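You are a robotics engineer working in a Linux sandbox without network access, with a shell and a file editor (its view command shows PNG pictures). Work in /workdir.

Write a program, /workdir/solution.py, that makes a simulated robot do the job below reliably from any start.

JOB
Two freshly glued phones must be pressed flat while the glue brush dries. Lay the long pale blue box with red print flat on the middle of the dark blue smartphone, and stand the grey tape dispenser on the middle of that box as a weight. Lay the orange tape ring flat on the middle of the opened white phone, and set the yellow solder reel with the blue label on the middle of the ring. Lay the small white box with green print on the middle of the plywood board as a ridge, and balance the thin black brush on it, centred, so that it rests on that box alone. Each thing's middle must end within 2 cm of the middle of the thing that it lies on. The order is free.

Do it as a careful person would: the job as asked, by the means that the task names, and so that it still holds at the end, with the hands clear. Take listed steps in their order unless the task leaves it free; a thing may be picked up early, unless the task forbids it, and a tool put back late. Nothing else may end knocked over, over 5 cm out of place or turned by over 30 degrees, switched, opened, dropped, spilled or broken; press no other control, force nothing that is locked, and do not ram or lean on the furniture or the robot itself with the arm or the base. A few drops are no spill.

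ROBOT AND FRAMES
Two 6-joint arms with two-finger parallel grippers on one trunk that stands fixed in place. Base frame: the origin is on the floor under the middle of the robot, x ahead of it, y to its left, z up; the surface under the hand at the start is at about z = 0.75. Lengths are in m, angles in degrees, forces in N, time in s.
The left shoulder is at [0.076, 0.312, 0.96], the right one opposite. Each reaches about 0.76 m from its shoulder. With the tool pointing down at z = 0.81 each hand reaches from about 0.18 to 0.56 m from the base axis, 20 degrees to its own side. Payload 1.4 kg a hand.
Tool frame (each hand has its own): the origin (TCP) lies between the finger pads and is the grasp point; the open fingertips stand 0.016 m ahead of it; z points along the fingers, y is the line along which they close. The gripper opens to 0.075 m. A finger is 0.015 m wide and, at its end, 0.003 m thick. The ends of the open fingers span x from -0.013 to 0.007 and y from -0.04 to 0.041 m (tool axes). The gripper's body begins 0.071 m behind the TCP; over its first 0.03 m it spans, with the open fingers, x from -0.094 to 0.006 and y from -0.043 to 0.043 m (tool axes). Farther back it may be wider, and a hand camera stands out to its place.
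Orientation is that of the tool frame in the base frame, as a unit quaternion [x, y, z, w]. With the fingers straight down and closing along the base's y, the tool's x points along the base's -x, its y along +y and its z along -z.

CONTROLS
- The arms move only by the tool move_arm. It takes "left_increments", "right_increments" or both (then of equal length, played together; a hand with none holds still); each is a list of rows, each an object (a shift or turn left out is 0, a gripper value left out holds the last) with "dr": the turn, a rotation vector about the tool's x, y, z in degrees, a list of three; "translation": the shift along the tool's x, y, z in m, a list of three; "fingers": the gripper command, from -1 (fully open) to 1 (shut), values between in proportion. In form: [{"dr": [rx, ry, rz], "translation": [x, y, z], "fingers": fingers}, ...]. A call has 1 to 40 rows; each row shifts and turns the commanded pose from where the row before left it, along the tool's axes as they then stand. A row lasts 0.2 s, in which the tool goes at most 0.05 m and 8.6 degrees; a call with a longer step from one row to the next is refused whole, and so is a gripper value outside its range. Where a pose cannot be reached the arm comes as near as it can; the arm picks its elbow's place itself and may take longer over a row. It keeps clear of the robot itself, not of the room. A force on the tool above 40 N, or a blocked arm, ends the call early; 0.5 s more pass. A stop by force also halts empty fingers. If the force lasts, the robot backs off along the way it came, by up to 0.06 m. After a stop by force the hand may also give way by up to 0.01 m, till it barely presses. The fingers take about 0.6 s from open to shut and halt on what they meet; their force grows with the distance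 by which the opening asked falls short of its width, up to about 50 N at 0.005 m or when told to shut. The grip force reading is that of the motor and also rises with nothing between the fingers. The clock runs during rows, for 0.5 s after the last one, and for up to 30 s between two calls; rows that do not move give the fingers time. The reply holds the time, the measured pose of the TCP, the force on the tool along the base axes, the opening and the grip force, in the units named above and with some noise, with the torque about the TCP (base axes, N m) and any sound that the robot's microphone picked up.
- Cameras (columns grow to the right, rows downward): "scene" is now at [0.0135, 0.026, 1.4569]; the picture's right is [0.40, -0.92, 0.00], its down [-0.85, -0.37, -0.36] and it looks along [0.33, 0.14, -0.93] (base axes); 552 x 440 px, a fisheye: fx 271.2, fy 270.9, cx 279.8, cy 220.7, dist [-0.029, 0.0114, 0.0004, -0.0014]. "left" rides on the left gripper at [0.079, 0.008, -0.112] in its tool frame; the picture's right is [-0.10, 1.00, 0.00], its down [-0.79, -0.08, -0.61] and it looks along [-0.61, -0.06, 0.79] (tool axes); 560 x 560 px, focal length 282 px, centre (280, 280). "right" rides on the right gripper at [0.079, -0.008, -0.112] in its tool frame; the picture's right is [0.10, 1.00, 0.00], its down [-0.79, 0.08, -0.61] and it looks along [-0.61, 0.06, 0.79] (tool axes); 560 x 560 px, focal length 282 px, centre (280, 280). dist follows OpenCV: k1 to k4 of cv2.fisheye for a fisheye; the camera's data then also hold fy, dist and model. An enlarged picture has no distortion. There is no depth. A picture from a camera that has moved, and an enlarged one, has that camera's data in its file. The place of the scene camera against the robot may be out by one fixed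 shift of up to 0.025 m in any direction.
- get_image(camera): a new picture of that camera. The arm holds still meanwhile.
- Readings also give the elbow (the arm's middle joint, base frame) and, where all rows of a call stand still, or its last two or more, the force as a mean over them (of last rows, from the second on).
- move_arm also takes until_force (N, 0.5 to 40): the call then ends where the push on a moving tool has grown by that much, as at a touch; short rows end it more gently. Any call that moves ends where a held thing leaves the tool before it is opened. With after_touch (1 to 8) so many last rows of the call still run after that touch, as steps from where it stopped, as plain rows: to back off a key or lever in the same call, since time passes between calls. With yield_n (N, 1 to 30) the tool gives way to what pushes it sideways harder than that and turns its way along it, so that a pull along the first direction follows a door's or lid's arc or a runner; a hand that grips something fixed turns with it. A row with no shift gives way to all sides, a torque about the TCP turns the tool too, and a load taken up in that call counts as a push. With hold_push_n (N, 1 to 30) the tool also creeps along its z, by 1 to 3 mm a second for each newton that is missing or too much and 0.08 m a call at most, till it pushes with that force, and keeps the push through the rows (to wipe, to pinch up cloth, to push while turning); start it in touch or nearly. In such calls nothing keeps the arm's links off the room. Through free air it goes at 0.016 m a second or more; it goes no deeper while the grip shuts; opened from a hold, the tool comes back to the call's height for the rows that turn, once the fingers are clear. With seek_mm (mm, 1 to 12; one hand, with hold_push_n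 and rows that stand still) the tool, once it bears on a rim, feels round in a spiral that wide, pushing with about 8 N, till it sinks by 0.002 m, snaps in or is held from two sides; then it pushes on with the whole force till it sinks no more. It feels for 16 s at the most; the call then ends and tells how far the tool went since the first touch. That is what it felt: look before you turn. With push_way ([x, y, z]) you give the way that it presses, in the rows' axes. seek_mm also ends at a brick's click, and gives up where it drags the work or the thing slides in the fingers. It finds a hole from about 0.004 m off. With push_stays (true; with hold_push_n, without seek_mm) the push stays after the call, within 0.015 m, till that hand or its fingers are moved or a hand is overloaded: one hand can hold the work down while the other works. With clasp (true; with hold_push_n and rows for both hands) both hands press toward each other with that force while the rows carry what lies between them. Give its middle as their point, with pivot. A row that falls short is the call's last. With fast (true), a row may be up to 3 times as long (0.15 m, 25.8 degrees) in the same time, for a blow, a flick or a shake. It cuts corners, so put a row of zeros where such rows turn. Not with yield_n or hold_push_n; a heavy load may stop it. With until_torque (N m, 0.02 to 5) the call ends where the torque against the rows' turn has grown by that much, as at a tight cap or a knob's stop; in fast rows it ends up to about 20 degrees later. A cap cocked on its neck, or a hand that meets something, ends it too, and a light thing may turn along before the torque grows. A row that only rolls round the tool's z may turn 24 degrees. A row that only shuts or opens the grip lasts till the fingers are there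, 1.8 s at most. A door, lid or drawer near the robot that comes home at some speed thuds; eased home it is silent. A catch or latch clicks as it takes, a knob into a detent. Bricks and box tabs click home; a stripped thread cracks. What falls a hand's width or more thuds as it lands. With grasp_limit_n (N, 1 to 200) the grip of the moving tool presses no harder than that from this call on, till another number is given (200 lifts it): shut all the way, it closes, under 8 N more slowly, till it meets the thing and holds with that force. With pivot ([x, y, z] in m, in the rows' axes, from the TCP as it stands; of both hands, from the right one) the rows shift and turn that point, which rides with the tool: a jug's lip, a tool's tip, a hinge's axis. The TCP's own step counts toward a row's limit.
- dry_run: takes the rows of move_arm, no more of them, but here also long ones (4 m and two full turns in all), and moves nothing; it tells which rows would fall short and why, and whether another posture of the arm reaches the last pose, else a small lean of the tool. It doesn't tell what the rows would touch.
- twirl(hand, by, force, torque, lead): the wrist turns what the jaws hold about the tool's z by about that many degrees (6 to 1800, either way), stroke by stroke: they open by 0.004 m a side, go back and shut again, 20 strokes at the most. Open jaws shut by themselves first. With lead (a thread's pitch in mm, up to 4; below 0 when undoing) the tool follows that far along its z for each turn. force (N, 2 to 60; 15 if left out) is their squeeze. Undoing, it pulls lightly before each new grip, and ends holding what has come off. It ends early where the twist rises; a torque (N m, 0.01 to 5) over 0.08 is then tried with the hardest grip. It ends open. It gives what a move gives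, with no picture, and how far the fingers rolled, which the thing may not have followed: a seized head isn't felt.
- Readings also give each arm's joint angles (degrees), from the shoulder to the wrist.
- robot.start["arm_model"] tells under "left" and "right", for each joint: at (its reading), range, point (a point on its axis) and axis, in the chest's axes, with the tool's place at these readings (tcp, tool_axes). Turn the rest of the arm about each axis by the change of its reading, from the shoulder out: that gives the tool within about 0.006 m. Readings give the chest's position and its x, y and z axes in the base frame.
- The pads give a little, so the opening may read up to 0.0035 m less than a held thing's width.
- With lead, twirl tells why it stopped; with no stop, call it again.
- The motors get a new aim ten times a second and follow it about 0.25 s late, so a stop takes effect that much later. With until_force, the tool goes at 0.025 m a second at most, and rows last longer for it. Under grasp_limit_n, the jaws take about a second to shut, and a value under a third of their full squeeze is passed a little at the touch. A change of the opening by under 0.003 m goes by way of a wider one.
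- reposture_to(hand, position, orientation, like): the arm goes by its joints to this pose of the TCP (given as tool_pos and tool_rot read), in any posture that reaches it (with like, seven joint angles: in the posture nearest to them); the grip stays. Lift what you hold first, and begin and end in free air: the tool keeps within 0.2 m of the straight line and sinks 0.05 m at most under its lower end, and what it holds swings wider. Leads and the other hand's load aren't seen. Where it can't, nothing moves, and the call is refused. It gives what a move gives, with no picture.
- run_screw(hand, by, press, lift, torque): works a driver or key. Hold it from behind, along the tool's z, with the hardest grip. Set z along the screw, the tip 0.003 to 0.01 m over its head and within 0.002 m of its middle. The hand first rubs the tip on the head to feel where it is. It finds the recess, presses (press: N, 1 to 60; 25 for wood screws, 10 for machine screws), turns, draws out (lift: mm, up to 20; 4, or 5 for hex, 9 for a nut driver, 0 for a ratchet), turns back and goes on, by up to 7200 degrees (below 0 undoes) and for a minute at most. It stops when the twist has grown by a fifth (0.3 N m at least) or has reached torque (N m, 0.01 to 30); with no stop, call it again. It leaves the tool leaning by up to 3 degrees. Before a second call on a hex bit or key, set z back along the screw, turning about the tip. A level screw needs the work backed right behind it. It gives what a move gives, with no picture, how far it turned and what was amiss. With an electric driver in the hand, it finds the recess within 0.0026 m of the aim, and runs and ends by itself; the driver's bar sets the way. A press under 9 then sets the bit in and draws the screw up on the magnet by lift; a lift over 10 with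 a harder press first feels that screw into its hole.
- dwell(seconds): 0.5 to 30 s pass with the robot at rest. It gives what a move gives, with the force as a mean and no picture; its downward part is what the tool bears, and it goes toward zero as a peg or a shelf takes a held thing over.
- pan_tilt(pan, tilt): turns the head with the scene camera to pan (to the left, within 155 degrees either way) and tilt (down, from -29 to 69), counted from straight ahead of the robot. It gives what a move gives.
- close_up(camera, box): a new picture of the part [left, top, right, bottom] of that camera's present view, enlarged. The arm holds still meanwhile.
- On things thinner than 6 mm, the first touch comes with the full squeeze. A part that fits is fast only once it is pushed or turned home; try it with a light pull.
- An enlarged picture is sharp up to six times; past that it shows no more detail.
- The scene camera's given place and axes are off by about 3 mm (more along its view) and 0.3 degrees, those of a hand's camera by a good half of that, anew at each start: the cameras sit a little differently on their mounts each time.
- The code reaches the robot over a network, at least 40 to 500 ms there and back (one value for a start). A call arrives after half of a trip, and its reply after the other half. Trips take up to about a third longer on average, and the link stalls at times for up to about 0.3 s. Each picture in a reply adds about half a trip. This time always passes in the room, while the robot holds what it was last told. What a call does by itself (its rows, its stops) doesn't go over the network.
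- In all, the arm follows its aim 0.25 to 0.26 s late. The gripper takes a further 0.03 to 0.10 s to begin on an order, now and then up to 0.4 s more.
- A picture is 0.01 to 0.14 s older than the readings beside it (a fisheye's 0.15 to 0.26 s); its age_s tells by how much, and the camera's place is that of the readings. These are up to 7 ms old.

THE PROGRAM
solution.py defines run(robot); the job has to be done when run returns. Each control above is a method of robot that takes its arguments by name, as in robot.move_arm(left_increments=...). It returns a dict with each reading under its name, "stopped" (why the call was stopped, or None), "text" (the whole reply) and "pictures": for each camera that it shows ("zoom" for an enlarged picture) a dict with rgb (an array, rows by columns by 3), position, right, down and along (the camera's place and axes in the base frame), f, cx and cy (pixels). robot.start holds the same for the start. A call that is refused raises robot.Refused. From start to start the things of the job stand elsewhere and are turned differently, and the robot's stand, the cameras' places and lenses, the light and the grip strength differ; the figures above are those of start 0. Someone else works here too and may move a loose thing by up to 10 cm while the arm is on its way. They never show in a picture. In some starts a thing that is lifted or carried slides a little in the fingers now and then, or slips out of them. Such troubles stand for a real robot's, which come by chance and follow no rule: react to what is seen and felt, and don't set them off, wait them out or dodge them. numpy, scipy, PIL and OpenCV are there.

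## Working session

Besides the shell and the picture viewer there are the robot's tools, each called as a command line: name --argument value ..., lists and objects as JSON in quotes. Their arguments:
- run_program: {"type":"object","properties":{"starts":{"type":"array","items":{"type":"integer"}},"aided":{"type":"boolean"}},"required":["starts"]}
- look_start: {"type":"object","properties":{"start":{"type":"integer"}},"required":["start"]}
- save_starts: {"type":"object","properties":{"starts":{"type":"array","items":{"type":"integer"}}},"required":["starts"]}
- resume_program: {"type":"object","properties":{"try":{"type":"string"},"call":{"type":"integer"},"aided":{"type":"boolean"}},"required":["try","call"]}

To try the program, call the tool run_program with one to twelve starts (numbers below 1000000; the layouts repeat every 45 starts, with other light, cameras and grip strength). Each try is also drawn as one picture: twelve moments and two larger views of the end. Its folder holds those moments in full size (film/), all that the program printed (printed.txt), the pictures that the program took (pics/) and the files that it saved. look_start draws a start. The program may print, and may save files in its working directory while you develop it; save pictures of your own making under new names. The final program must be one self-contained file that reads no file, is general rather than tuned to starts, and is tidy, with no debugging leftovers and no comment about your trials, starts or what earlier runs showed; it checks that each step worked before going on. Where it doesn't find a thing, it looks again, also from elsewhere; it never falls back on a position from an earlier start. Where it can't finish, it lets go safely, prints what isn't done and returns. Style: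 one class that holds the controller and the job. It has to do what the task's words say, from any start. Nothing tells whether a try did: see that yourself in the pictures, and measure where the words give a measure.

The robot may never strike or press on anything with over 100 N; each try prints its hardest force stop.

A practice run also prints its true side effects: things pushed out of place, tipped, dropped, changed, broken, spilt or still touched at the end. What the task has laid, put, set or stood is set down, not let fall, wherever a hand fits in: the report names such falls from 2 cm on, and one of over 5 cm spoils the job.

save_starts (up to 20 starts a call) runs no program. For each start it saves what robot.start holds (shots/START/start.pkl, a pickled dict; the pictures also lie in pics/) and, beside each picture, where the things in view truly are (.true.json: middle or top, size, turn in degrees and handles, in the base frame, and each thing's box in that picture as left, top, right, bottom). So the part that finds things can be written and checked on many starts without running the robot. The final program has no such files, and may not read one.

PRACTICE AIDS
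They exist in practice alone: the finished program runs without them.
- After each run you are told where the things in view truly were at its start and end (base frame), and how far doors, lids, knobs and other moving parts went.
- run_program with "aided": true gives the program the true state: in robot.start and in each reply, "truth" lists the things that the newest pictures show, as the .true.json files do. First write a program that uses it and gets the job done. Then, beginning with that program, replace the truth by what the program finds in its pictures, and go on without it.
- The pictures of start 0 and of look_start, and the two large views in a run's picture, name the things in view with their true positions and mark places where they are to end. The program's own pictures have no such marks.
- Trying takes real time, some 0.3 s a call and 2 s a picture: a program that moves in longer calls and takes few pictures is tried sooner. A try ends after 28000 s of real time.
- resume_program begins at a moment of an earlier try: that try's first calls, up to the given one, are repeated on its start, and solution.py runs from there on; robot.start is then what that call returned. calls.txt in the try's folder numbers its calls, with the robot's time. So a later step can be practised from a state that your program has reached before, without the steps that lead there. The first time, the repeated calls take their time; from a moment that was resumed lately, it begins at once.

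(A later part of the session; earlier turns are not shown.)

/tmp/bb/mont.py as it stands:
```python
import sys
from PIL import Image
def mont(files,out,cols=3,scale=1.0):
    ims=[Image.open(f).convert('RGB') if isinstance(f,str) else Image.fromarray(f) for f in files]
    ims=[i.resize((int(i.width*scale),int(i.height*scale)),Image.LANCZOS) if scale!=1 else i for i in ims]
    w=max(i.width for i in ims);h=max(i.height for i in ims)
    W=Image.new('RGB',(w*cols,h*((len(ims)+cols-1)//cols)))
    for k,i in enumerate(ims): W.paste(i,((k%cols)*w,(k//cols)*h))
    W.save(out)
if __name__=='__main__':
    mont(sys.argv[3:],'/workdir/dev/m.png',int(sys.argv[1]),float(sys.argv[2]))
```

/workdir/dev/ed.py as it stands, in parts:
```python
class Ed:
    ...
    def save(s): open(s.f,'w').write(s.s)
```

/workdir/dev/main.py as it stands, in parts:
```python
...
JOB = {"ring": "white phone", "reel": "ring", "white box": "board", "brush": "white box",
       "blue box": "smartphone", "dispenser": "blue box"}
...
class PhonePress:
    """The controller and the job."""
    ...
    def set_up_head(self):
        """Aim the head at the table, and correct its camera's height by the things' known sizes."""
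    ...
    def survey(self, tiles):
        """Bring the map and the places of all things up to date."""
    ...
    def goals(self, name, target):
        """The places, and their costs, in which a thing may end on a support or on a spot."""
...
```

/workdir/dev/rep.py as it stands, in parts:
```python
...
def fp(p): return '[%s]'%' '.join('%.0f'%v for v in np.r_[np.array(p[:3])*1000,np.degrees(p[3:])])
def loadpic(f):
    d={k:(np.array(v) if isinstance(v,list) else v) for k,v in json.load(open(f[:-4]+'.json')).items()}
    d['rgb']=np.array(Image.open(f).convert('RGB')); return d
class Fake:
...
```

run_program --starts '[401,412,423,434,445,456]' --aided false

```text
start 401: the program ran to its end; ended at 373 s after 240 calls; force stops 0; side effects: none; picture: runs/027_start401/film.png
truly, at the start (base frame, m): blue cable box middle [0.38, 0.227, 0.762], turned 90.0 degrees; blue smartphone middle [0.61, 0.167, 0.754], turned 180.0 degrees; tape dispenser middle [0.557, 0.327, 0.786], turned -180.0 degrees; heat tape roll middle [0.697, -0.022, 0.756], turned -7.0 degrees; opened white phone middle [0.63, -0.05, 0.753], turned 90.0 degrees; solder reel middle [0.68, -0.181, 0.763], turned 90.0 degrees; small white cable box middle [0.487, -0.199, 0.765], turned 90.0 degrees; plywood work board middle [0.5, 0.05, 0.754], turned 90.0 degrees; black board brush middle [0.456, -0.277, 0.758], turned 180.0 degrees; steel tweezers middle [0.367, -0.39, 0.754], turned 90.0 degrees; tweezers leg middle [0.373, -0.4, 0.754], turned to -0.0 degrees (shut 0.0, open 5.0); phone battery middle [0.63, -0.078, 0.754], turned 91.0 degrees; pale phone mid-frame middle [0.47, -0.4, 0.753], turned 90.0 degrees
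truly, at the end (base frame, m): blue cable box middle [0.609, 0.169, 0.771], turned 121.0 degrees; blue smartphone middle [0.61, 0.167, 0.754], turned 180.0 degrees; tape dispenser middle [0.608, 0.167, 0.819], turned 130.0 degrees; heat tape roll middle [0.625, -0.052, 0.762], turned 55.0 degrees; opened white phone middle [0.622, -0.051, 0.753], turned 95.0 degrees; solder reel middle [0.633, -0.048, 0.781], turned 97.0 degrees; small white cable box middle [0.497, 0.048, 0.774], turned 60.0 degrees; plywood work board middle [0.5, 0.05, 0.754], turned 90.0 degrees; black board brush middle [0.494, 0.046, 0.797], turned -119.0 degrees; steel tweezers middle [0.367, -0.39, 0.754], turned 90.0 degrees; tweezers leg middle [0.373, -0.4, 0.754], turned to -0.0 degrees (shut 0.0, open 5.0); pale phone mid-frame middle [0.47, -0.4, 0.753], turned 90.0 degrees; red screwdriver middle [0.45, 0.561, 0.756], turned 90.0 degrees
truly, parts that move: tweezers leg turns from 0 (shut) to 5 (open) degrees: -0 at the start, -0 to -0 on the way, -0 at the end; phone power key slides from 0 (shut) to 1 (open) mm: -0 at the start, -0 to -0 on the way, -0 at the end; near board screw turns from 0 (shut) to 360 (open) degrees: 0 at the start, 0 to 0 on the way, -0 at the end; far board screw turns from 0 (shut) to 360 (open) degrees: -0 at the start, -0 to -0 on the way, 0 at the end; phone quieter key slides from 0 (shut) to 1 (open) mm: -0 at the start, -0 to -0 on the way, -0 at the end; phone louder key slides from 0 (shut) to 1 (open) mm: -0 at the start, -0 to -0 on the way, -0 at the end
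The job is done.

start 412: the program ran to its end; ended at 408 s after 286 calls; force stops 0; side effects: none; picture: runs/027_start412/film.png
truly, at the start (base frame, m): blue cable box middle [0.344, 0.158, 0.762], turned 90.0 degrees; blue smartphone middle [0.56, 0.117, 0.754], turned 180.0 degrees; tape dispenser middle [0.472, 0.245, 0.786], turned -180.0 degrees; heat tape roll middle [0.673, 0.097, 0.756], turned 94.0 degrees; opened white phone middle [0.58, -0.1, 0.753], turned 90.0 degrees; solder reel middle [0.63, -0.231, 0.763], turned 90.0 degrees; small white cable box middle [0.48, -0.179, 0.765], turned 90.0 degrees; plywood work board middle [0.327, -0.07, 0.754], turned -88.0 degrees; black board brush middle [0.521, -0.319, 0.758], turned 180.0 degrees; phone battery middle [0.58, -0.128, 0.754], turned 91.0 degrees; steel tweezers middle [0.317, -0.44, 0.754], turned 90.0 degrees; tweezers leg middle [0.323, -0.45, 0.754], turned to -0.0 degrees (shut 0.0, open 5.0); red screwdriver middle [0.4, 0.511, 0.756], turned 90.0 degrees; pale phone mid-frame middle [0.42, -0.45, 0.753], turned 90.0 degrees
truly, at the end (base frame, m): blue cable box middle [0.57, 0.116, 0.771], turned 91.0 degrees; blue smartphone middle [0.56, 0.117, 0.754], turned 180.0 degrees; tape dispenser middle [0.491, 0.139, 0.796], turned 98.0 degrees; heat tape roll middle [0.584, -0.101, 0.762], turned 92.0 degrees; opened white phone middle [0.58, -0.1, 0.753], turned 90.0 degrees; solder reel middle [0.59, -0.1, 0.781], turned 96.0 degrees; small white cable box middle [0.329, -0.067, 0.774], turned 62.0 degrees; plywood work board middle [0.327, -0.07, 0.754], turned -88.0 degrees; black board brush middle [0.327, -0.066, 0.797], turned -118.0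 degrees; steel tweezers middle [0.317, -0.44, 0.754], turned 90.0 degrees; tweezers leg middle [0.323, -0.45, 0.754], turned to -0.0 degrees (shut 0.0, open 5.0); red screwdriver middle [0.4, 0.511, 0.756], turned 90.0 degrees; pale phone mid-frame middle [0.42, -0.45, 0.753], turned 90.0 degrees; white adaptor box middle [0.565, -0.55, 0.78], turned 86.0 degrees
truly, parts that move: tweezers leg turns from 0 (shut) to 5 (open) degrees: -0 at the start, -0 to -0 on the way, -0 at the end; far board screw turns from 0 (shut) to 360 (open) degrees: 0 at the start, 0 to 0 on the way, 0 at the end; near board screw turns from 0 (shut) to 360 (open) degrees: 0 at the start, 0 to 0 on the way, 0 at the end; phone louder key slides from 0 (shut) to 1 (open) mm: -0 at the start, -0 to -0 on the way, -0 at the end; phone quieter key slides from 0 (shut) to 1 (open) mm: -0 at the start, -0 to -0 on the way, -0 at the end; phone power key slides from 0 (shut) to 1 (open) mm: -0 at the start, -0 to -0 on the way, -0 at the end
Trouble: the dispenser has left the fingers.
Not done: the blue box is not on the middle of the smartphone; the dispenser is not on the middle of the blue box.

start 423: the program ran to its end; ended at 261 s after 212 calls; force stops 0; side effects: none; picture: runs/027_start423/film.png
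truly, at the start (base frame, m): blue cable box middle [0.48, 0.162, 0.762], turned 90.0 degrees; blue smartphone middle [0.56, 0.068, 0.754], turned -180.0 degrees; tape dispenser middle [0.459, 0.304, 0.786], turned -180.0 degrees; heat tape roll middle [0.644, 0.013, 0.756], turned 70.0 degrees; opened white phone middle [0.58, -0.15, 0.753], turned 90.0 degrees; small white cable box middle [0.461, -0.246, 0.765], turned 90.0 degrees; plywood work board middle [0.45, -0.05, 0.754], turned 90.0 degrees; black board brush middle [0.328, -0.408, 0.758], turned -180.0 degrees; red screwdriver middle [0.4, 0.461, 0.756], turned 90.0 degrees; phone battery middle [0.58, -0.178, 0.754], turned 92.0 degrees; steel tweezers middle [0.317, -0.49, 0.754], turned 90.0 degrees; tweezers leg middle [0.323, -0.5, 0.754], turned to -0.0 degrees (shut 0.0, open 5.0); red glue box middle [0.675, 0.41, 0.81], turned 95.0 degrees
truly, at the end (base frame, m): blue cable box middle [0.558, 0.066, 0.771], turned 119.0 degrees; blue smartphone middle [0.56, 0.068, 0.754], turned -180.0 degrees; tape dispenser middle [0.556, 0.067, 0.819], turned 119.0 degrees; heat tape roll middle [0.585, -0.153, 0.762], turned 44.0 degrees; opened white phone middle [0.58, -0.15, 0.753], turned 90.0 degrees; solder reel middle [0.59, -0.151, 0.781], turned 89.0 degrees; small white cable box middle [0.449, -0.052, 0.774], turned 50.0 degrees; plywood work board middle [0.45, -0.05, 0.754], turned 90.0 degrees; black board brush middle [0.449, -0.053, 0.797], turned -130.0 degrees; steel tweezers middle [0.317, -0.49, 0.754], turned 90.0 degrees; tweezers leg middle [0.323, -0.5, 0.754], turned to -0.0 degrees (shut 0.0, open 5.0); red screwdriver middle [0.4, 0.461, 0.756], turned 90.0 degrees;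 pale phone mid-frame middle [0.42, -0.5, 0.753], turned 90.0 degrees
truly, parts that move: tweezers leg turns from 0 (shut) to 5 (open) degrees: -0 at the start, -0 to -0 on the way, -0 at the end; far board screw turns from 0 (shut) to 360 (open) degrees: 0 at the start, 0 to 0 on the way, 0 at the end; phone quieter key slides from 0 (shut) to 1 (open) mm: -0 at the start, -0 to -0 on the way, -0 at the end; phone louder key slides from 0 (shut) to 1 (open) mm: -0 at the start, -0 to -0 on the way, -0 at the end
The job is done.

start 434: the program ran to its end; ended at 362 s after 226 calls; force stops 0; side effects: none; picture: runs/027_start434/film.png
truly, at the start (base frame, m): blue cable box middle [0.325, 0.221, 0.762], turned 90.0 degrees; blue smartphone middle [0.56, 0.117, 0.754], turned 180.0 degrees; tape dispenser middle [0.447, 0.41, 0.786], turned -180.0 degrees; heat tape roll middle [0.653, 0.074, 0.756], turned 95.0 degrees; opened white phone middle [0.58, -0.1, 0.753], turned 90.0 degrees; solder reel middle [0.63, -0.231, 0.763], turned 90.0 degrees; small white cable box middle [0.353, -0.119, 0.765], turned 90.0 degrees; plywood work board middle [0.45, 0.0, 0.754], turned 90.0 degrees; black board brush middle [0.356, -0.318, 0.758], turned 180.0 degrees; dark phone mid-frame middle [0.69, 0.245, 0.753], turned 82.0 degrees; red screwdriver middle [0.4, 0.511, 0.756], turned 90.0 degrees; phone battery middle [0.58, -0.128, 0.754], turned 91.0 degrees; steel tweezers middle [0.317, -0.44, 0.754], turned 90.0 degrees; tweezers leg middle [0.323, -0.45, 0.754], turned to -0.0 degrees (shut 0.0, open 5.0)
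truly, at the end (base frame, m): blue cable box middle [0.557, 0.118, 0.771], turned 91.0 degrees; blue smartphone middle [0.56, 0.117, 0.754], turned 180.0 degrees; tape dispenser middle [0.557, 0.116, 0.819], turned 110.0 degrees; heat tape roll middle [0.584, -0.102, 0.762], turned 93.0 degrees; opened white phone middle [0.58, -0.1, 0.753], turned 90.0 degrees; solder reel middle [0.591, -0.103, 0.781], turned 87.0 degrees; small white cable box middle [0.45, -0.003, 0.774], turned 120.0 degrees; plywood work board middle [0.45, 0.0, 0.754], turned 90.0 degrees; black board brush middle [0.452, -0.002, 0.797], turned -61.0 degrees; steel tweezers middle [0.317, -0.44, 0.754], turned 90.0 degrees; tweezers leg middle [0.323, -0.45, 0.754], turned to -0.0 degrees (shut 0.0, open 5.0); red screwdriver middle [0.4, 0.511, 0.756], turned 90.0 degrees; pale phone mid-frame middle [0.42, -0.45, 0.753], turned 90.0 degrees; white adaptor box middle [0.565, -0.55, 0.78], turned 86.0 degrees
truly, parts that move: tweezers leg turns from 0 (shut) to 5 (open) degrees: -0 at the start, -0 to -0 on the way, -0 at the end; far board screw turns from 0 (shut) to 360 (open) degrees: 0 at the start, 0 to 0 on the way, 0 at the end; near board screw turns from 0 (shut) to 360 (open) degrees: 0 at the start, 0 to 0 on the way, 0 at the end; phone louder key slides from 0 (shut) to 1 (open) mm: -0 at the start, -0 to -0 on the way, -0 at the end; phone quieter key slides from 0 (shut) to 1 (open) mm: -0 at the start, -0 to -0 on the way, -0 at the end; phone power key slides from 0 (shut) to 1 (open) mm: -0 at the start, -0 to -0 on the way, -0 at the end
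The job is done.

start 445: the program ran to its end; ended at 342 s after 237 calls; force stops 0; side effects: none; picture: runs/027_start445/film.png
truly, at the start (base frame, m): blue cable box middle [0.401, 0.076, 0.762], turned 90.0 degrees; blue smartphone middle [0.61, 0.067, 0.754], turned 180.0 degrees; tape dispenser middle [0.531, 0.296, 0.788], turned 180.0 degrees; heat tape roll middle [0.7, -0.101, 0.756], turned 176.0 degrees; opened white phone middle [0.63, -0.15, 0.753], turned 90.0 degrees; solder reel middle [0.68, -0.281, 0.763], turned 90.0 degrees; small white cable box middle [0.488, -0.248, 0.765], turned 90.0 degrees; plywood work board middle [0.5, -0.05, 0.754], turned 90.0 degrees; black board brush middle [0.474, -0.349, 0.758], turned 180.0 degrees; red screwdriver middle [0.45, 0.461, 0.756], turned 90.0 degrees; phone battery middle [0.63, -0.178, 0.754], turned 91.0 degrees; steel tweezers middle [0.367, -0.49, 0.754], turned 90.0 degrees; tweezers leg middle [0.373, -0.5, 0.754], turned to -0.0 degrees (shut 0.0, open 5.0); pale phone mid-frame middle [0.47, -0.5, 0.753], turned 90.0 degrees
truly, at the end (base frame, m): blue cable box middle [0.61, 0.068, 0.771], turned 121.0 degrees; blue smartphone middle [0.61, 0.067, 0.754], turned -180.0 degrees; tape dispenser middle [0.612, 0.068, 0.819], turned 129.0 degrees; heat tape roll middle [0.635, -0.149, 0.762], turned -167.0 degrees; opened white phone middle [0.629, -0.15, 0.753], turned 91.0 degrees; solder reel middle [0.641, -0.146, 0.781], turned 89.0 degrees; small white cable box middle [0.498, -0.05, 0.774], turned 50.0 degrees; plywood work board middle [0.5, -0.05, 0.754], turned 90.0 degrees; black board brush middle [0.492, -0.055, 0.797], turned -128.0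 degrees; steel tweezers middle [0.367, -0.49, 0.754], turned 90.0 degrees; tweezers leg middle [0.373, -0.5, 0.754], turned to -0.0 degrees (shut 0.0, open 5.0); red screwdriver middle [0.45, 0.461, 0.756], turned 90.0 degrees; pale phone mid-frame middle [0.47, -0.5, 0.753], turned 90.0 degrees
truly, parts that move: tweezers leg turns from 0 (shut) to 5 (open) degrees: -0 at the start, -0 to -0 on the way, -0 at the end; near board screw turns from 0 (shut) to 360 (open) degrees: 0 at the start, 0 to 0 on the way, 0 at the end; far board screw turns from 0 (shut) to 360 (open) degrees: 0 at the start, 0 to 0 on the way, 0 at the end; phone power key slides from 0 (shut) to 1 (open) mm: -0 at the start, -0 to -0 on the way, -0 at the end; phone quieter key slides from 0 (shut) to 1 (open) mm: -0 at the start, -0 to -0 on the way, -0 at the end; phone louder key slides from 0 (shut) to 1 (open) mm: -0 at the start, -0 to -0 on the way, -0 at the end
The job is done.

start 456: the program ran to its end; ended at 403 s after 271 calls; force stops 0; side effects: none; picture: runs/027_start456/film.png
truly, at the start (base frame, m): blue cable box middle [0.403, 0.23, 0.762], turned 90.0 degrees; blue smartphone middle [0.51, 0.067, 0.754], turned 180.0 degrees; tape dispenser middle [0.405, 0.348, 0.786], turned -180.0 degrees; heat tape roll middle [0.73, 0.034, 0.756], turned 0.0 degrees; opened white phone middle [0.53, -0.15, 0.753], turned 90.0 degrees; solder reel middle [0.58, -0.281, 0.763], turned 90.0 degrees; small white cable box middle [0.275, -0.233, 0.765], turned 90.0 degrees; plywood work board middle [0.385, -0.089, 0.754], turned 84.0 degrees; black board brush middle [0.442, -0.368, 0.758], turned 180.0 degrees; phone battery middle [0.53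, -0.178, 0.754], turned 91.0 degrees; dark phone mid-frame middle [0.64, 0.195, 0.753], turned 82.0 degrees; red screwdriver middle [0.35, 0.461, 0.756], turned 90.0 degrees; red glue box middle [0.625, 0.41, 0.81], turned 95.0 degrees; iron stand middle [0.733, -0.153, 0.792], turned 90.0 degrees; small green sensor board middle [0.72, 0.11, 0.75], turned 90.0 degrees; pale phone mid-frame middle [0.37, -0.5, 0.753], turned 90.0 degrees
truly, at the end (base frame, m): blue cable box middle [0.509, 0.066, 0.771], turned 90.0 degrees; blue smartphone middle [0.51, 0.068, 0.754], turned 180.0 degrees; tape dispenser middle [0.512, 0.066, 0.819], turned 90.0 degrees; heat tape roll middle [0.53, -0.146, 0.762], turned 10.0 degrees; opened white phone middle [0.53, -0.15, 0.753], turned 90.0 degrees; solder reel middle [0.532, -0.146, 0.781], turned 93.0 degrees; small white cable box middle [0.389, -0.09, 0.774], turned 114.0 degrees; plywood work board middle [0.385, -0.089, 0.754], turned 84.0 degrees; black board brush middle [0.39, -0.089, 0.797], turned -66.0 degrees; red screwdriver middle [0.35, 0.461, 0.756], turned 90.0 degrees; steel tweezers middle [0.267, -0.49, 0.754], turned 90.0 degrees; tweezers leg middle [0.273, -0.5, 0.754], turned to -0.0 degrees (shut 0.0, open 5.0); pale phone mid-frame middle [0.37, -0.5, 0.753], turned 90.0 degrees; phone battery middle [0.53, -0.178, 0.754], turned 91.0 degrees; white adaptor box middle [0.515, -0.6, 0.78], turned 86.0 degrees
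truly, parts that move: tweezers leg turns from 0 (shut) to 5 (open) degrees: -0 at the start, -0 to -0 on the way, -0 at the end; far board screw turns from 0 (shut) to 360 (open) degrees: 0 at the start, 0 to 0 on the way, 0 at the end; near board screw turns from 0 (shut) to 360 (open) degrees: 0 at the start, 0 to 0 on the way, 0 at the end
Trouble: the dispenser has left the fingers.
The job is done.
```

View /workdir/runs/027_start412/film.png

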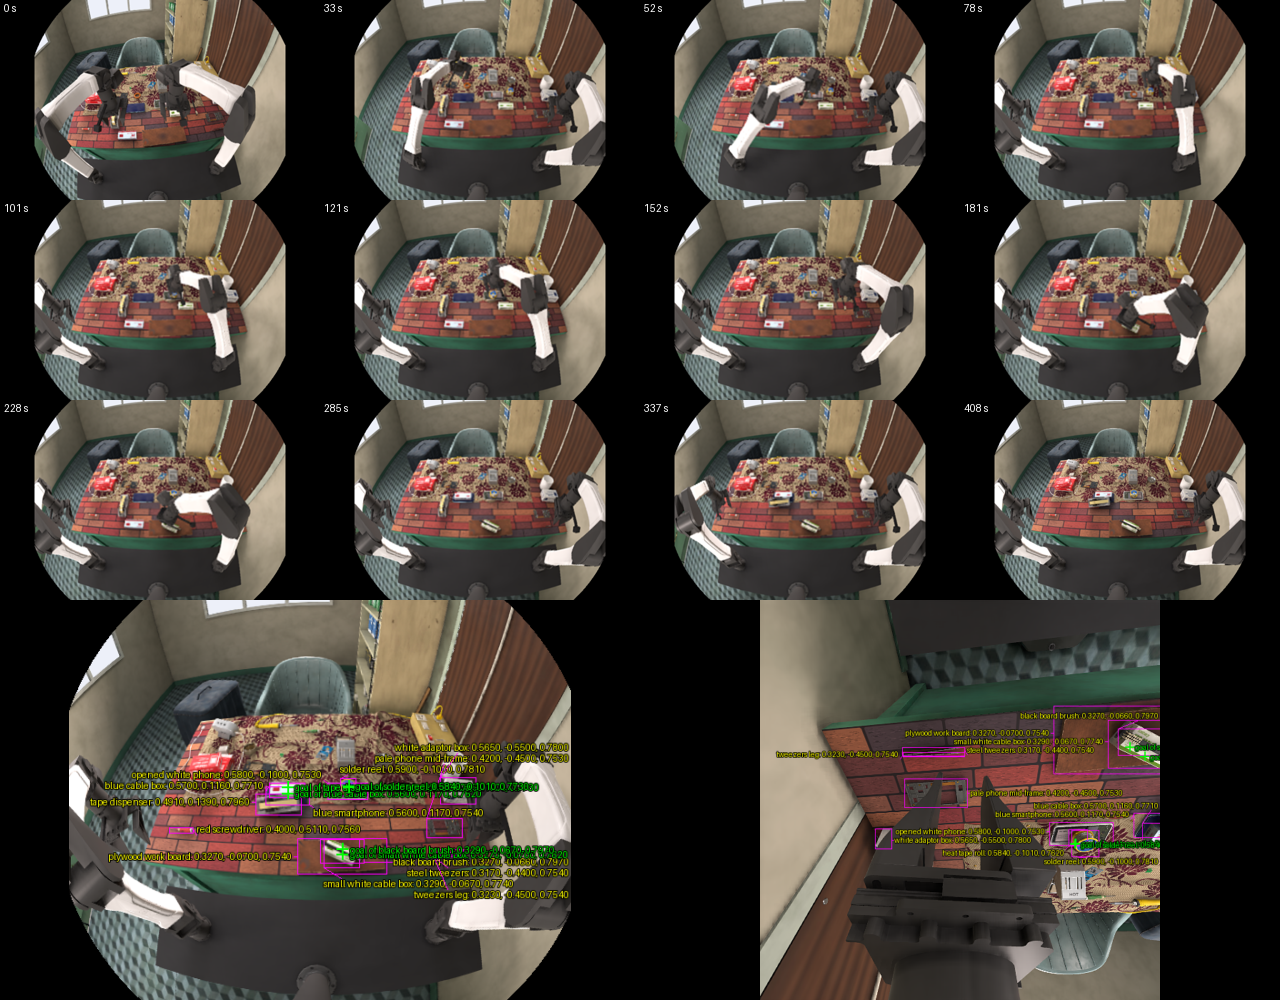

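```bash
cd /workdir; sed -n '170,290p' runs/027_start412/calls.txt | tr '\n' ';' | cut -c1-4000; echo; ls runs/027_start412/pics | grep png | tr '\n' ' '; echo; ls runs/027_start412/film; cat dev/rep.py; cat dev/dbg.py
```

```text
170 217.7 s move_arm;171 219.5 s move_arm;172 221.3 s move_arm;173 223.1 s move_arm;174 223.2 s get_image;175 225.6 s move_arm;176 226.4 s move_arm;177 228.2 s move_arm;178 229.4 s move_arm;179 230.2 s move_arm;180 231.0 s move_arm;181 231.8 s move_arm;182 233.0 s move_arm;183 234.2 s move_arm;184 235.4 s move_arm;185 237.2 s move_arm;186 239.0 s move_arm;187 239.1 s close_up;188 239.2 s close_up;189 239.3 s close_up;190 239.5 s close_up;191 239.6 s close_up;192 239.7 s close_up;193 242.8 s move_arm;194 244.6 s move_arm;195 246.4 s move_arm;196 248.2 s move_arm;197 248.3 s get_image;198 250.7 s move_arm;199 251.5 s move_arm;200 251.6 s get_image;201 253.8 s move_arm;202 254.6 s move_arm;203 257.0 s move_arm;204 258.1 s move_arm;205 259.4 s move_arm;206 260.6 s move_arm;207 262.9 s move_arm;208 263.7 s move_arm;209 265.5 s move_arm;210 266.7 s move_arm;211 266.8 s get_image;212 270.0 s move_arm;213 270.8 s move_arm;214 271.6 s move_arm;215 273.4 s move_arm;216 274.6 s move_arm;217 275.8 s move_arm;218 276.6 s move_arm;219 277.8 s move_arm;220 278.6 s move_arm;221 279.4 s move_arm;222 281.1 s move_arm;223 283.0 s move_arm;224 284.8 s move_arm;225 284.9 s close_up;226 285.1 s close_up;227 285.2 s close_up;228 285.3 s close_up;229 285.6 s close_up;230 285.7 s close_up;231 288.0 s move_arm;232 289.8 s move_arm;233 291.6 s move_arm;234 291.7 s get_image;235 294.4 s move_arm;236 295.2 s move_arm;237 295.9 s move_arm;238 296.7 s move_arm;239 296.8 s get_image;240 300.1 s move_arm;241 301.9 s move_arm;242 303.1 s move_arm;243 304.2 s move_arm;244 305.4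 s move_arm;245 306.5 s move_arm;246 307.7 s move_arm;247 309.5 s move_arm;248 311.9 s move_arm;249 313.2 s move_arm;250 315.0 s move_arm;251 316.9 s move_arm;252 318.6 s move_arm;253 320.4 s move_arm;254 320.5 s close_up;255 320.7 s close_up;256 320.8 s close_up;257 320.9 s close_up;258 321.1 s close_up;259 321.2 s close_up;260 330.5 s move_arm;261 330.6 s get_image;262 337.0 s move_arm;263 338.8 s move_arm;264 338.8 s get_image;265 346.2 s move_arm;266 348.0 s move_arm;267 348.1 s get_image;268 354.8 s move_arm;269 354.9 s get_image;270 362.0 s move_arm;271 363.9 s move_arm;272 363.9 s get_image;273 371.1 s move_arm;274 372.9 s move_arm;275 374.7 s move_arm;276 374.8 s get_image;277 381.9 s move_arm;278 383.7 s move_arm;279 383.8 s get_image;280 390.1 s move_arm;281 390.2 s get_image;282 397.0 s move_arm;283 399.0 s move_arm;284 399.1 s get_image;285 405.8 s move_arm;286 407.6 s move_arm;

000_left.png 000_right.png 000_scene.png 007_scene.png 008_zoom.png 009_zoom.png 010_zoom.png 011_zoom.png 012_zoom.png 013_zoom.png 021_left.png 024_left.png 037_left.png 051_zoom.png 052_zoom.png 053_zoom.png 054_zoom.png 055_zoom.png 056_zoom.png 061_right.png 066_right.png 081_right.png 095_zoom.png 096_zoom.png 097_zoom.png 098_zoom.png 099_zoom.png 100_zoom.png 105_right.png 111_right.png 114_right.png 128_right.png 140_zoom.png 141_zoom.png 142_zoom.png 143_zoom.png 144_zoom.png 145_zoom.png 150_right.png 153_right.png 163_right.png 176_zoom.png 177_zoom.png 178_zoom.png 179_zoom.png 180_zoom.png 181_zoom.png 185_right.png 189_right.png 201_right.png 215_zoom.png 216_zoom.png 217_zoom.png 218_zoom.png 219_zoom.png 220_zoom.png 226_left.png 229_left.png 241_left.png 256_zoom.png 257_zoom.png 258_zoom.png 260_zoom.png 261_zoom.png 262_zoom.png 266_left.png 271_left.png 288_zoom.png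 289_zoom.png 290_zoom.png 291_zoom.png 292_zoom.png 293_zoom.png 295_left.png 299_left.png 302_left.png 305_left.png 308_left.png 313_right.png 316_right.png 318_right.png 322_right.png 
00_0s.png
01_33s.png
02_52s.png
03_78s.png
04_101s.png
05_121s.png
06_152s.png
07_181s.png
08_228s.png
09_285s.png
10_337s.png
11_408s.png
# offline replay of recorded tries
import sys,glob,json,pickle,time,os
sys.path.insert(0,'/workdir/dev')
from PIL import Image
from main import *
import main
from mont import mont
np.set_printoptions(precision=2,suppress=True,linewidth=200)
TN={'blue cable box':'blue box','blue smartphone':'smartphone','tape dispenser':'dispenser','heat tape roll':'ring','solder reel':'reel','opened white phone':'white phone','small white cable box':'white box','plywood work board':'board','black board brush':'brush'}
def fp(p): return '[%s]'%' '.join('%.0f'%v for v in np.r_[np.array(p[:3])*1000,np.degrees(p[3:])])
def loadpic(f):
    d={k:(np.array(v) if isinstance(v,list) else v) for k,v in json.load(open(f[:-4]+'.json')).items()}
    d['rgb']=np.array(Image.open(f).convert('RGB')); return d
class Fake:
    Refused=KeyError
    start={}
    def get_image(s,camera): return dict(s.state,pictures={camera:s.pic})
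def events(run):
    run=glob.glob('/workdir/runs/'+run)[0]
    pics=[f for f in sorted(glob.glob(run+'/pics/*.png')) if not os.path.basename(f).startswith('000')]
    zooms=[f for f in pics if 'zoom' in f]; hands=[f for f in pics if 'left' in f or 'right' in f]
    out=[]
    for f in sorted(glob.glob(run+'/[0-9]*.pkl')):
        n,tag=os.path.basename(f)[:-4].split('_'); d=pickle.load(open(f,'rb')); d['n']=int(n); d['tag']=tag
        if tag=='survey': d['files'],zooms=zooms[:6],zooms[6:]
        elif tag=='look': d['files'],hands=hands[:1],hands[1:]
        out.append(d)
    return out
def restore(d,P=None):
    P=P or PhonePress(Fake())
    P.places={k:v.copy() for k,v in d['places'].items()}; P.errors=dict(d['errors']); P.held=d['held']; P.camera_drop=d['drop']; P.state=P.robot.state=d['state']
    return P
def view_at(run,n):
    ev=events(run); i=[k for k,d in enumerate(ev) if d['n']==n][0]; j=max(k for k in range(i+1) if ev[k]['tag']=='survey')
    P=restore(ev[j]); v=P.table_view=P.mosaic([loadpic(f) for f in ev[j]['files']])
    if i==j: return P,v
    restore(ev[j+1],P); v['bare']=P.bare(v['shown'],v['eye'],P.places); v['detail']={c:P.detail(v['rgb'],v['bare'],c) for c in (1,2)}
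    restore(ev[i],P); P.registered_at={h:P.pose(h) for h in P.errors}; P.robot.pic=loadpic(ev[i]['files'][0])
    return P,P.look(ev[i]['hand'])
def crop(P,v,name,pl,k=3,hw=(110,110),draw=True):
    c=P.on_map(v['eye'],pl[:3]+[0,0,P.size(name)[2]/2]); o=c-hw
    im=cv2.warpAffine(v['rgb'].clip(0,255).astype(np.uint8),np.array([[1/k,0,o[1]],[0,1/k,o[0]]]),(int(2*hw[1]*k),int(2*hw[0]*k)),flags=cv2.INTER_CUBIC|cv2.WARP_INVERSE_MAP)
    if draw:
        for p in (P.on_map(v['eye'],P.put(P.edge_points(name,pl,v['eye'])[0],pl))-o)*k: cv2.circle(im,(int(p[1]),int(p[0])),1,(0,255,0),-1)
        if draw==2:
          for i,(col,sh,reg) in enumerate(THINGS[name]['paint']):
            for p in (P.on_map(v['eye'],P.put(P.region_points(reg)[::3],pl))-o)*k: cv2.circle(im,(int(p[1]),int(p[0])),1,[(255,0,255),(0,0,255),(0,255,255),(255,0,0)][i%4],-1)
    return im
def parts(P,v,name,pl):
    out=[]
    for col,sh,reg in THINGS[name]['paint']:
        t=P.sample(v,(*v['tones'][:3],P.colour(v,col)),P.region_points(reg),pl[None])
        out.append('%s %.2f: '%(col,t[3].mean())+' '.join(f%tuple(np.percentile(x,[20,80])) for x,f in zip(t,('%3d-%3d','%5.2f/%5.2f','%5.2f/%5.2f'))))
    return ' | '.join(out)
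def cached(pat='*'):
    for f in sorted(glob.glob('/workdir/cache/%s.pkl'%pat)):
        d=pickle.load(open(f,'rb')); P=PhonePress(Fake()); P.places=d['places']
        yield os.path.basename(f)[:-4],P,P.make_view(d['rgb'].astype(np.float32),np.unpackbits(d['shown']).reshape(MAP_SHAPE)>0,d['eye'])


# ---- development wrapper (not part of the final program)
import pickle, time, traceback
np.set_printoptions(precision=1, suppress=True, linewidth=200)
TN={'blue cable box':'blue box','blue smartphone':'smartphone','tape dispenser':'dispenser','heat tape roll':'ring','solder reel':'reel','opened white phone':'white phone','small white cable box':'white box','plywood work board':'board','black board brush':'brush'}
def fp(p): return '[%s]'%' '.join('%.0f'%v for v in np.r_[np.array(p[:3])*1000,np.degrees(p[3:])])
class Spy:
    def __init__(s,r): s.r=r; s.start=r.start; s.Refused=r.Refused; s.n=0; s.truth={}; s.last=None
    def __getattr__(s,k):
        def f(**kw):
            s.n+=1; o=getattr(s.r,k)(**kw); s.last=o
            for t in o.get('truth',[]):
                if t['name'] in TN: s.truth[TN[t['name']]]=t
            return o
        return f
class Dbg(PhonePress):
    def __init__(s,robot):
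        super().__init__(Spy(robot)); s.log=open('dbg.txt','w'); s.k=0; s.t0=time.time()
    def say(s,*a): print('%3d %5.1f'%(s.robot.n,s.state['time']),*a,file=s.log,flush=True)
    def snap(s,tag,**kw):
        pickle.dump(dict(places={k:v.copy() for k,v in s.places.items()},errors=dict(s.errors),held=s.held,drop=s.camera_drop,truth=dict(s.robot.truth),
            state={k:v for k,v in s.state.items() if k not in('pictures','truth')},**kw),open('%03d_%s.pkl'%(s.robot.n,tag),'wb'))
    def survey(s,tiles):
        s.snap('survey'); super().survey(tiles)
        s.say('SURVEY drop %.0f real %.0f'%(s.camera_drop*1000,time.time()-s.t0),'; '.join('%s %s'%(n,fp(p)) for n,p in s.places.items()))
        T=s.robot.truth
        if 'board' in T and 'board' in s.places:
            s.off=np.median([(s.places[n][:2]-T[n]['centre'][:2])*1000 for n in T if n in s.places],0)
            s.say('   errs',' '.join(n+s.tr(n) for n in s.places),'TRUE',{n:round(1000*np.hypot(*(np.array(T[n]['centre'][:2])-T[JOB[n]]['centre'][:2]))) for n in JOB if n in T and JOB[n] in T and s.miss(n)<1})
        s.say('   miss',{n:round(float(s.miss(n))*1000,1) for n in JOB if s.miss(n)<1},'missing',[n for n in THINGS if n not in s.places])
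    def fit(s,view,name,guess,*a):
        o=super().fit(view,name,guess,*a); s.fits.append(o); return o
    fits=[]
    def tr(s,name):
        t=s.robot.truth.get(name)
        if t is None or name not in s.places: return ''
        return '(%.0f %.0f)'%tuple((s.places[name][:2]-t['centre'][:2])*1000-s.off)
    off=np.zeros(2)
    def track(s,view,name):
        s.fits=[]; old=s.places[name].copy(); ok=super().track(view,name); f0,f=s.fits[:2]
        mv=s.places[name]-old
        if view is not s.table_view or f[0]<1.3 and f0[1]>.35 or not ok or np.abs(mv[:2]).max()>.004:
            best=max(s.fits[2:],key=lambda f:f[0]*(f[1]>.35)) if len(s.fits)>2 else None
            s.say('   track',name,ok,'stay %.2f seen %.2f'%f0[:2],'best %.2f'%f[0],fp(f[2]-old),'MOVED '+fp(mv) if mv.any() else '','' if best is None else 'search %.2f %.2f %s'%(best[0],best[1],fp(best[2]-old)),s.tr(name))
        return ok
    def landmarks(s,*a):
        o=super().landmarks(*a); s.marks.append(len(o[0])); return o
    def hand_picture(s,hand):
        o=super().hand_picture(hand); s.snap('look',hand=hand); s.regs=[]; return o
    def register(s,picture,hand,stages):
        s.marks=[]; e=super().register(picture,hand,stages)
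        s.regs.append(e)
        if len(s.regs)==2:
            a,b=s.regs; x=max(s.regs,key=lambda r:r[0])[1]
            s.say('  look',hand,a[0],b[0],np.degrees(x[:3]),x[3:]*1000,'DIFFER' if np.abs(a[1]-b[1])[3:].max()>.003 else '')
        return e
    def go(s,hand,goal,*a):
        n=s.robot.n
        try: super().go(hand,goal,*a)
        finally:
            d=s.pose(hand)-goal; d[3:]=s.wrap(d[3:])
            s.say('    go',hand,fp(goal),'off',fp(d),'calls',s.robot.n-n,'slack %.1f'%s.slack(hand,goal[None])[0],'F',np.array(s.state[hand+'_ft_force']))
    def command(s,hand,rows,**kw):
        try: super().command(hand,rows,**kw)
        finally:
            t=s.state['text']
            extra=[l for l in t.splitlines() if not l.startswith(('time','left_','right_','chest','head pan','truth','left joints allow','right joints allow','stops so far'))]
            if extra: s.say('      text:',' | '.join(extra)[:300])
    def press(s,hand,*a):
        p=s.pose(hand); super().press(hand,*a); s.say('    press',fp(s.pose(hand)-p),'F',np.array(s.state[hand+'_ft_force']))
    def set_fingers(s,hand,o,**kw):
        p=s.pose(hand); super().set_fingers(hand,o,**kw); s.say('    fingers %.0f -> %.1f'%(o*1000,s.width(hand)*1000),s.state[hand+'_finger_force'],fp(s.pose(hand)-p))
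    def best_hold(s,hand,grip,place,target,*a):
        o=super().best_hold(hand,grip,place,target,*a)
        if o[0]<99 and (a or np.allclose(place,s.places[grip['name']])): s.say('  plan',grip['name'],{20:'RIM',9:'HOOK',0:''}[grip['rim']],target if isinstance(target,str) else fp(target),'%.2f'%o[0],hand,fp(s.holding(place,o[1])))
        return o
    def look_around(s,hand): s.say('LOOK AROUND',hand); super().look_around(hand)
    def advance(s,name):
        s.say('ADVANCE',name,fp(s.places[name]))
        try: super().advance(name)
        except Exception as e:
            s.say('TROUBLE',repr(e)); raise
def run(robot):
    Dbg(robot).run()
```

```bash
cd /workdir; cat dev/mont.py; python3 - <<'E'
import sys; sys.path.insert(0,'dev')
from PIL import Image
import numpy as np
p='runs/027_start412/pics/'
ims=[Image.open(p+f).convert('RGB') for f in ['271_left.png','288_zoom.png','289_zoom.png','299_left.png','302_left.png','308_left.png']]
W=Image.new('RGB',(1680,1120))
for i,im in enumerate(ims):
    im.thumbnail((560,560)); W.paste(im,(560*(i%3),560*(i//3)))
W.save('/tmp/a.png')
E
```

```text
import sys
from PIL import Image
def mont(files,out,cols=3,scale=1.0):
    ims=[Image.open(f).convert('RGB') if isinstance(f,str) else Image.fromarray(f) for f in files]
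    ims=[i.resize((int(i.width*scale),int(i.height*scale)),Image.LANCZOS) if scale!=1 else i for i in ims]
    w=max(i.width for i in ims);h=max(i.height for i in ims)
    W=Image.new('RGB',(w*cols,h*((len(ims)+cols-1)//cols)))
    for k,i in enumerate(ims): W.paste(i,((k%cols)*w,(k//cols)*h))
    W.save(out)
if __name__=='__main__':
    mont(sys.argv[3:],'/workdir/dev/m.png',int(sys.argv[1]),float(sys.argv[2]))
```

View /tmp/a.png

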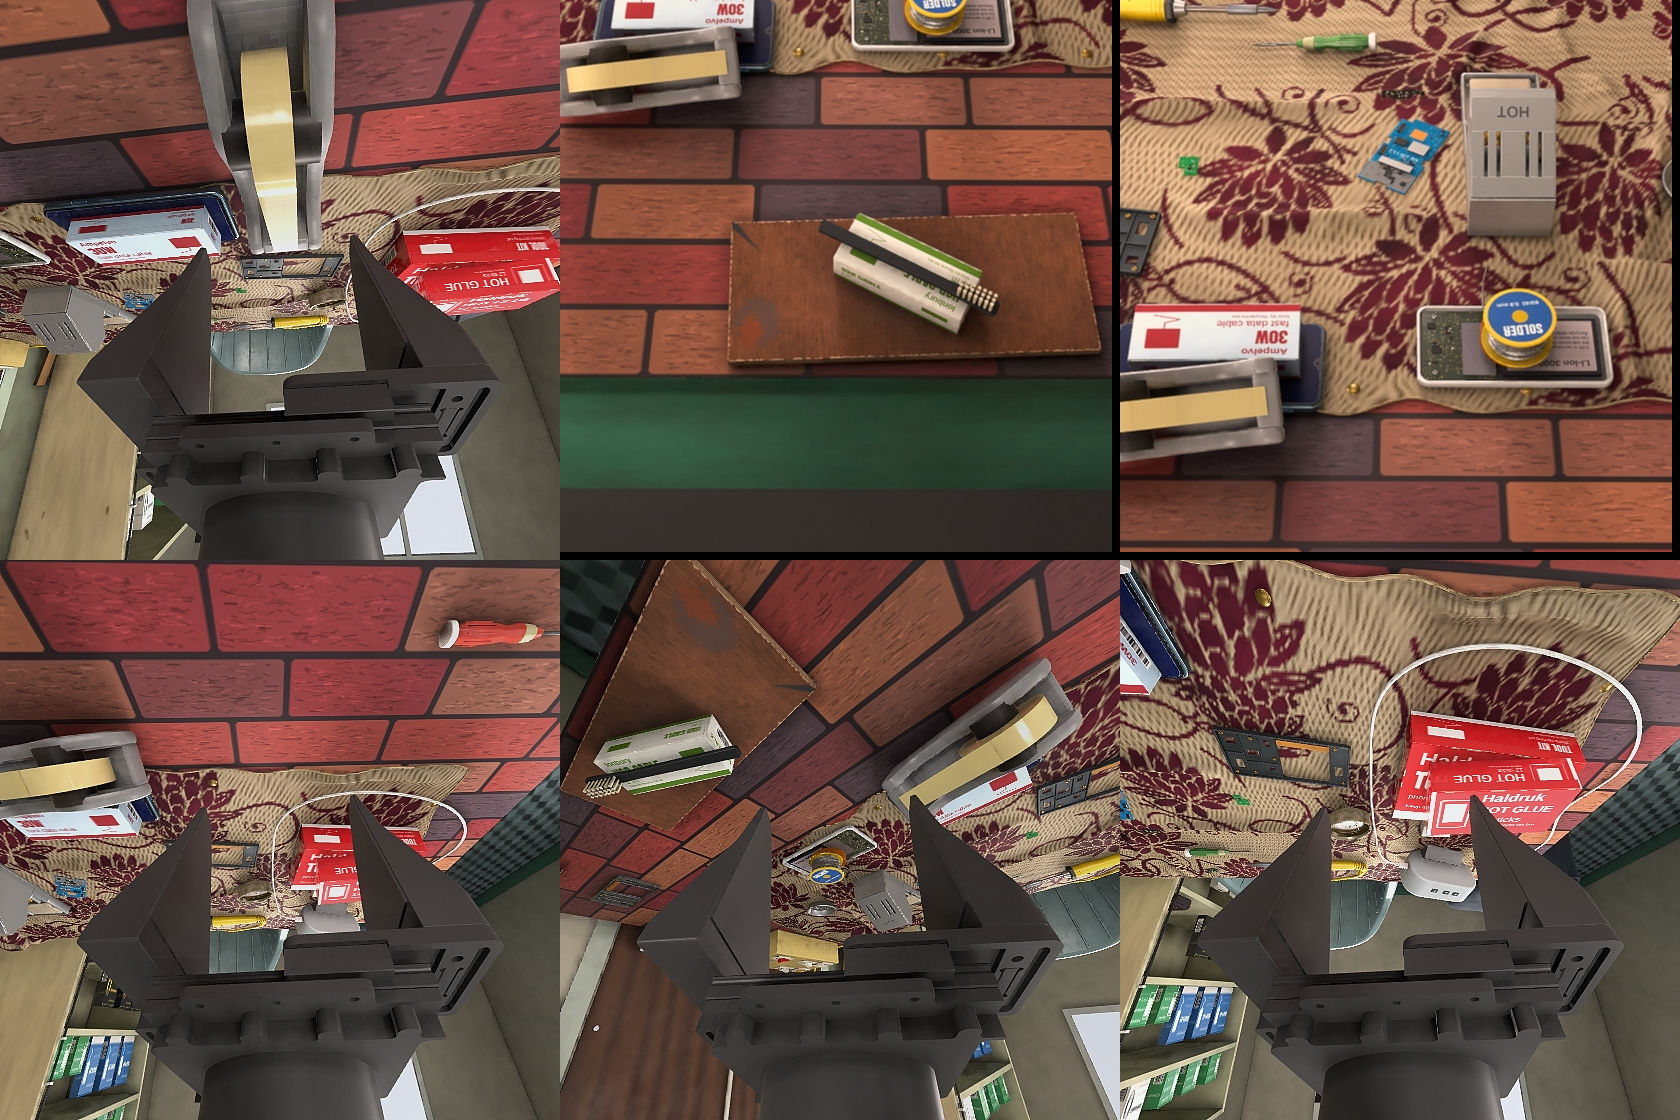

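```bash
cd /workdir/dev; cat > t20.py <<'E'
from rep import *
run='/workdir/runs/027_start412/pics/'
zooms=sorted(glob.glob(run+'*zoom.png'))
sets=[[loadpic(f) for f in zooms[i:i+6]] for i in range(0,len(zooms),6)]
P=PhonePress(Fake())
class R(Fake):
    def pan_tilt(s,**k): return {}
    def get_image(s,camera): return dict(pictures=dict(scene=loadpic(run+'007_scene.png')))
P.robot=R(); P.head_tiles=lambda: sets[0]
P.survey(P.set_up_head()); print(P.camera_drop,{n:fp(p) for n,p in P.places.items()})
for k,n in zip(range(1,7),['ring','reel','reel','white box','brush','blue box']):
    g=P.goals(n,JOB[n])[0][0]; P.places[n]=g
    P.survey(sets[k]); print(k,{n:fp(p) for n,p in P.places.items()})
pickle.dump(dict(places=P.places,drop=P.camera_drop),open('/tmp/412.pkl','wb'))
print(len(sets))
E
python3 t20.py
```

```text
0.010400809808222715 {'dispenser': '[476 259 750 0]', 'reel': '[617 -216 750 3]', 'blue box': '[349 173 750 90]', 'white box': '[484 -163 750 90]', 'smartphone': '[563 132 750 90]', 'white phone': '[583 -85 750 89]', 'board': '[331 -55 750 92]', 'ring': '[676 111 750 0]', 'brush': '[521 -303 750 0]'}
1 {'dispenser': '[476 259 750 0]', 'reel': '[617 -216 750 3]', 'blue box': '[349 173 750 89]', 'white box': '[484 -163 750 90]', 'smartphone': '[563 132 750 90]', 'white phone': '[584 -85 750 91]', 'board': '[331 -55 750 92]', 'ring': '[586 -88 757 87]', 'brush': '[521 -303 750 0]'}
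2 {'dispenser': '[476 259 750 0]', 'reel': '[567 -80 769 3]', 'blue box': '[349 173 750 90]', 'white box': '[484 -163 750 90]', 'smartphone': '[563 132 750 90]', 'white phone': '[584 -85 750 91]', 'board': '[331 -55 750 92]', 'ring': '[586 -88 757 87]', 'brush': '[521 -303 750 0]'}
3 {'dispenser': '[476 259 750 0]', 'reel': '[577 -86 769 0]', 'blue box': '[350 173 750 90]', 'white box': '[484 -164 750 89]', 'smartphone': '[563 132 750 90]', 'white phone': '[584 -85 750 91]', 'board': '[331 -55 750 92]', 'ring': '[586 -88 757 87]', 'brush': '[521 -303 750 0]'}
4 {'dispenser': '[476 259 750 0]', 'reel': '[577 -86 769 0]', 'blue box': '[350 173 750 90]', 'white box': '[333 -52 759 62]', 'smartphone': '[563 132 750 90]', 'white phone': '[584 -85 750 91]', 'board': '[331 -55 750 92]', 'ring': '[586 -88 757 87]', 'brush': '[521 -303 750 0]'}
5 {'dispenser': '[476 259 750 0]', 'reel': '[577 -86 769 0]', 'blue box': '[349 173 750 90]', 'white box': '[333 -52 759 62]', 'smartphone': '[563 132 750 90]', 'white phone': '[584 -85 750 91]', 'board': '[331 -55 750 92]', 'ring': '[586 -88 757 87]', 'brush': '[330 -52 789 63]'}
6 {'dispenser': '[476 259 750 0]', 'reel': '[578 -86 769 3]', 'blue box': '[563 134 759 91]', 'white box': '[333 -52 759 62]', 'smartphone': '[563 132 750 90]', 'white phone': '[584 -85 750 91]', 'board': '[331 -55 750 92]', 'ring': '[586 -88 757 87]', 'brush': '[330 -52 789 63]'}
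8
```

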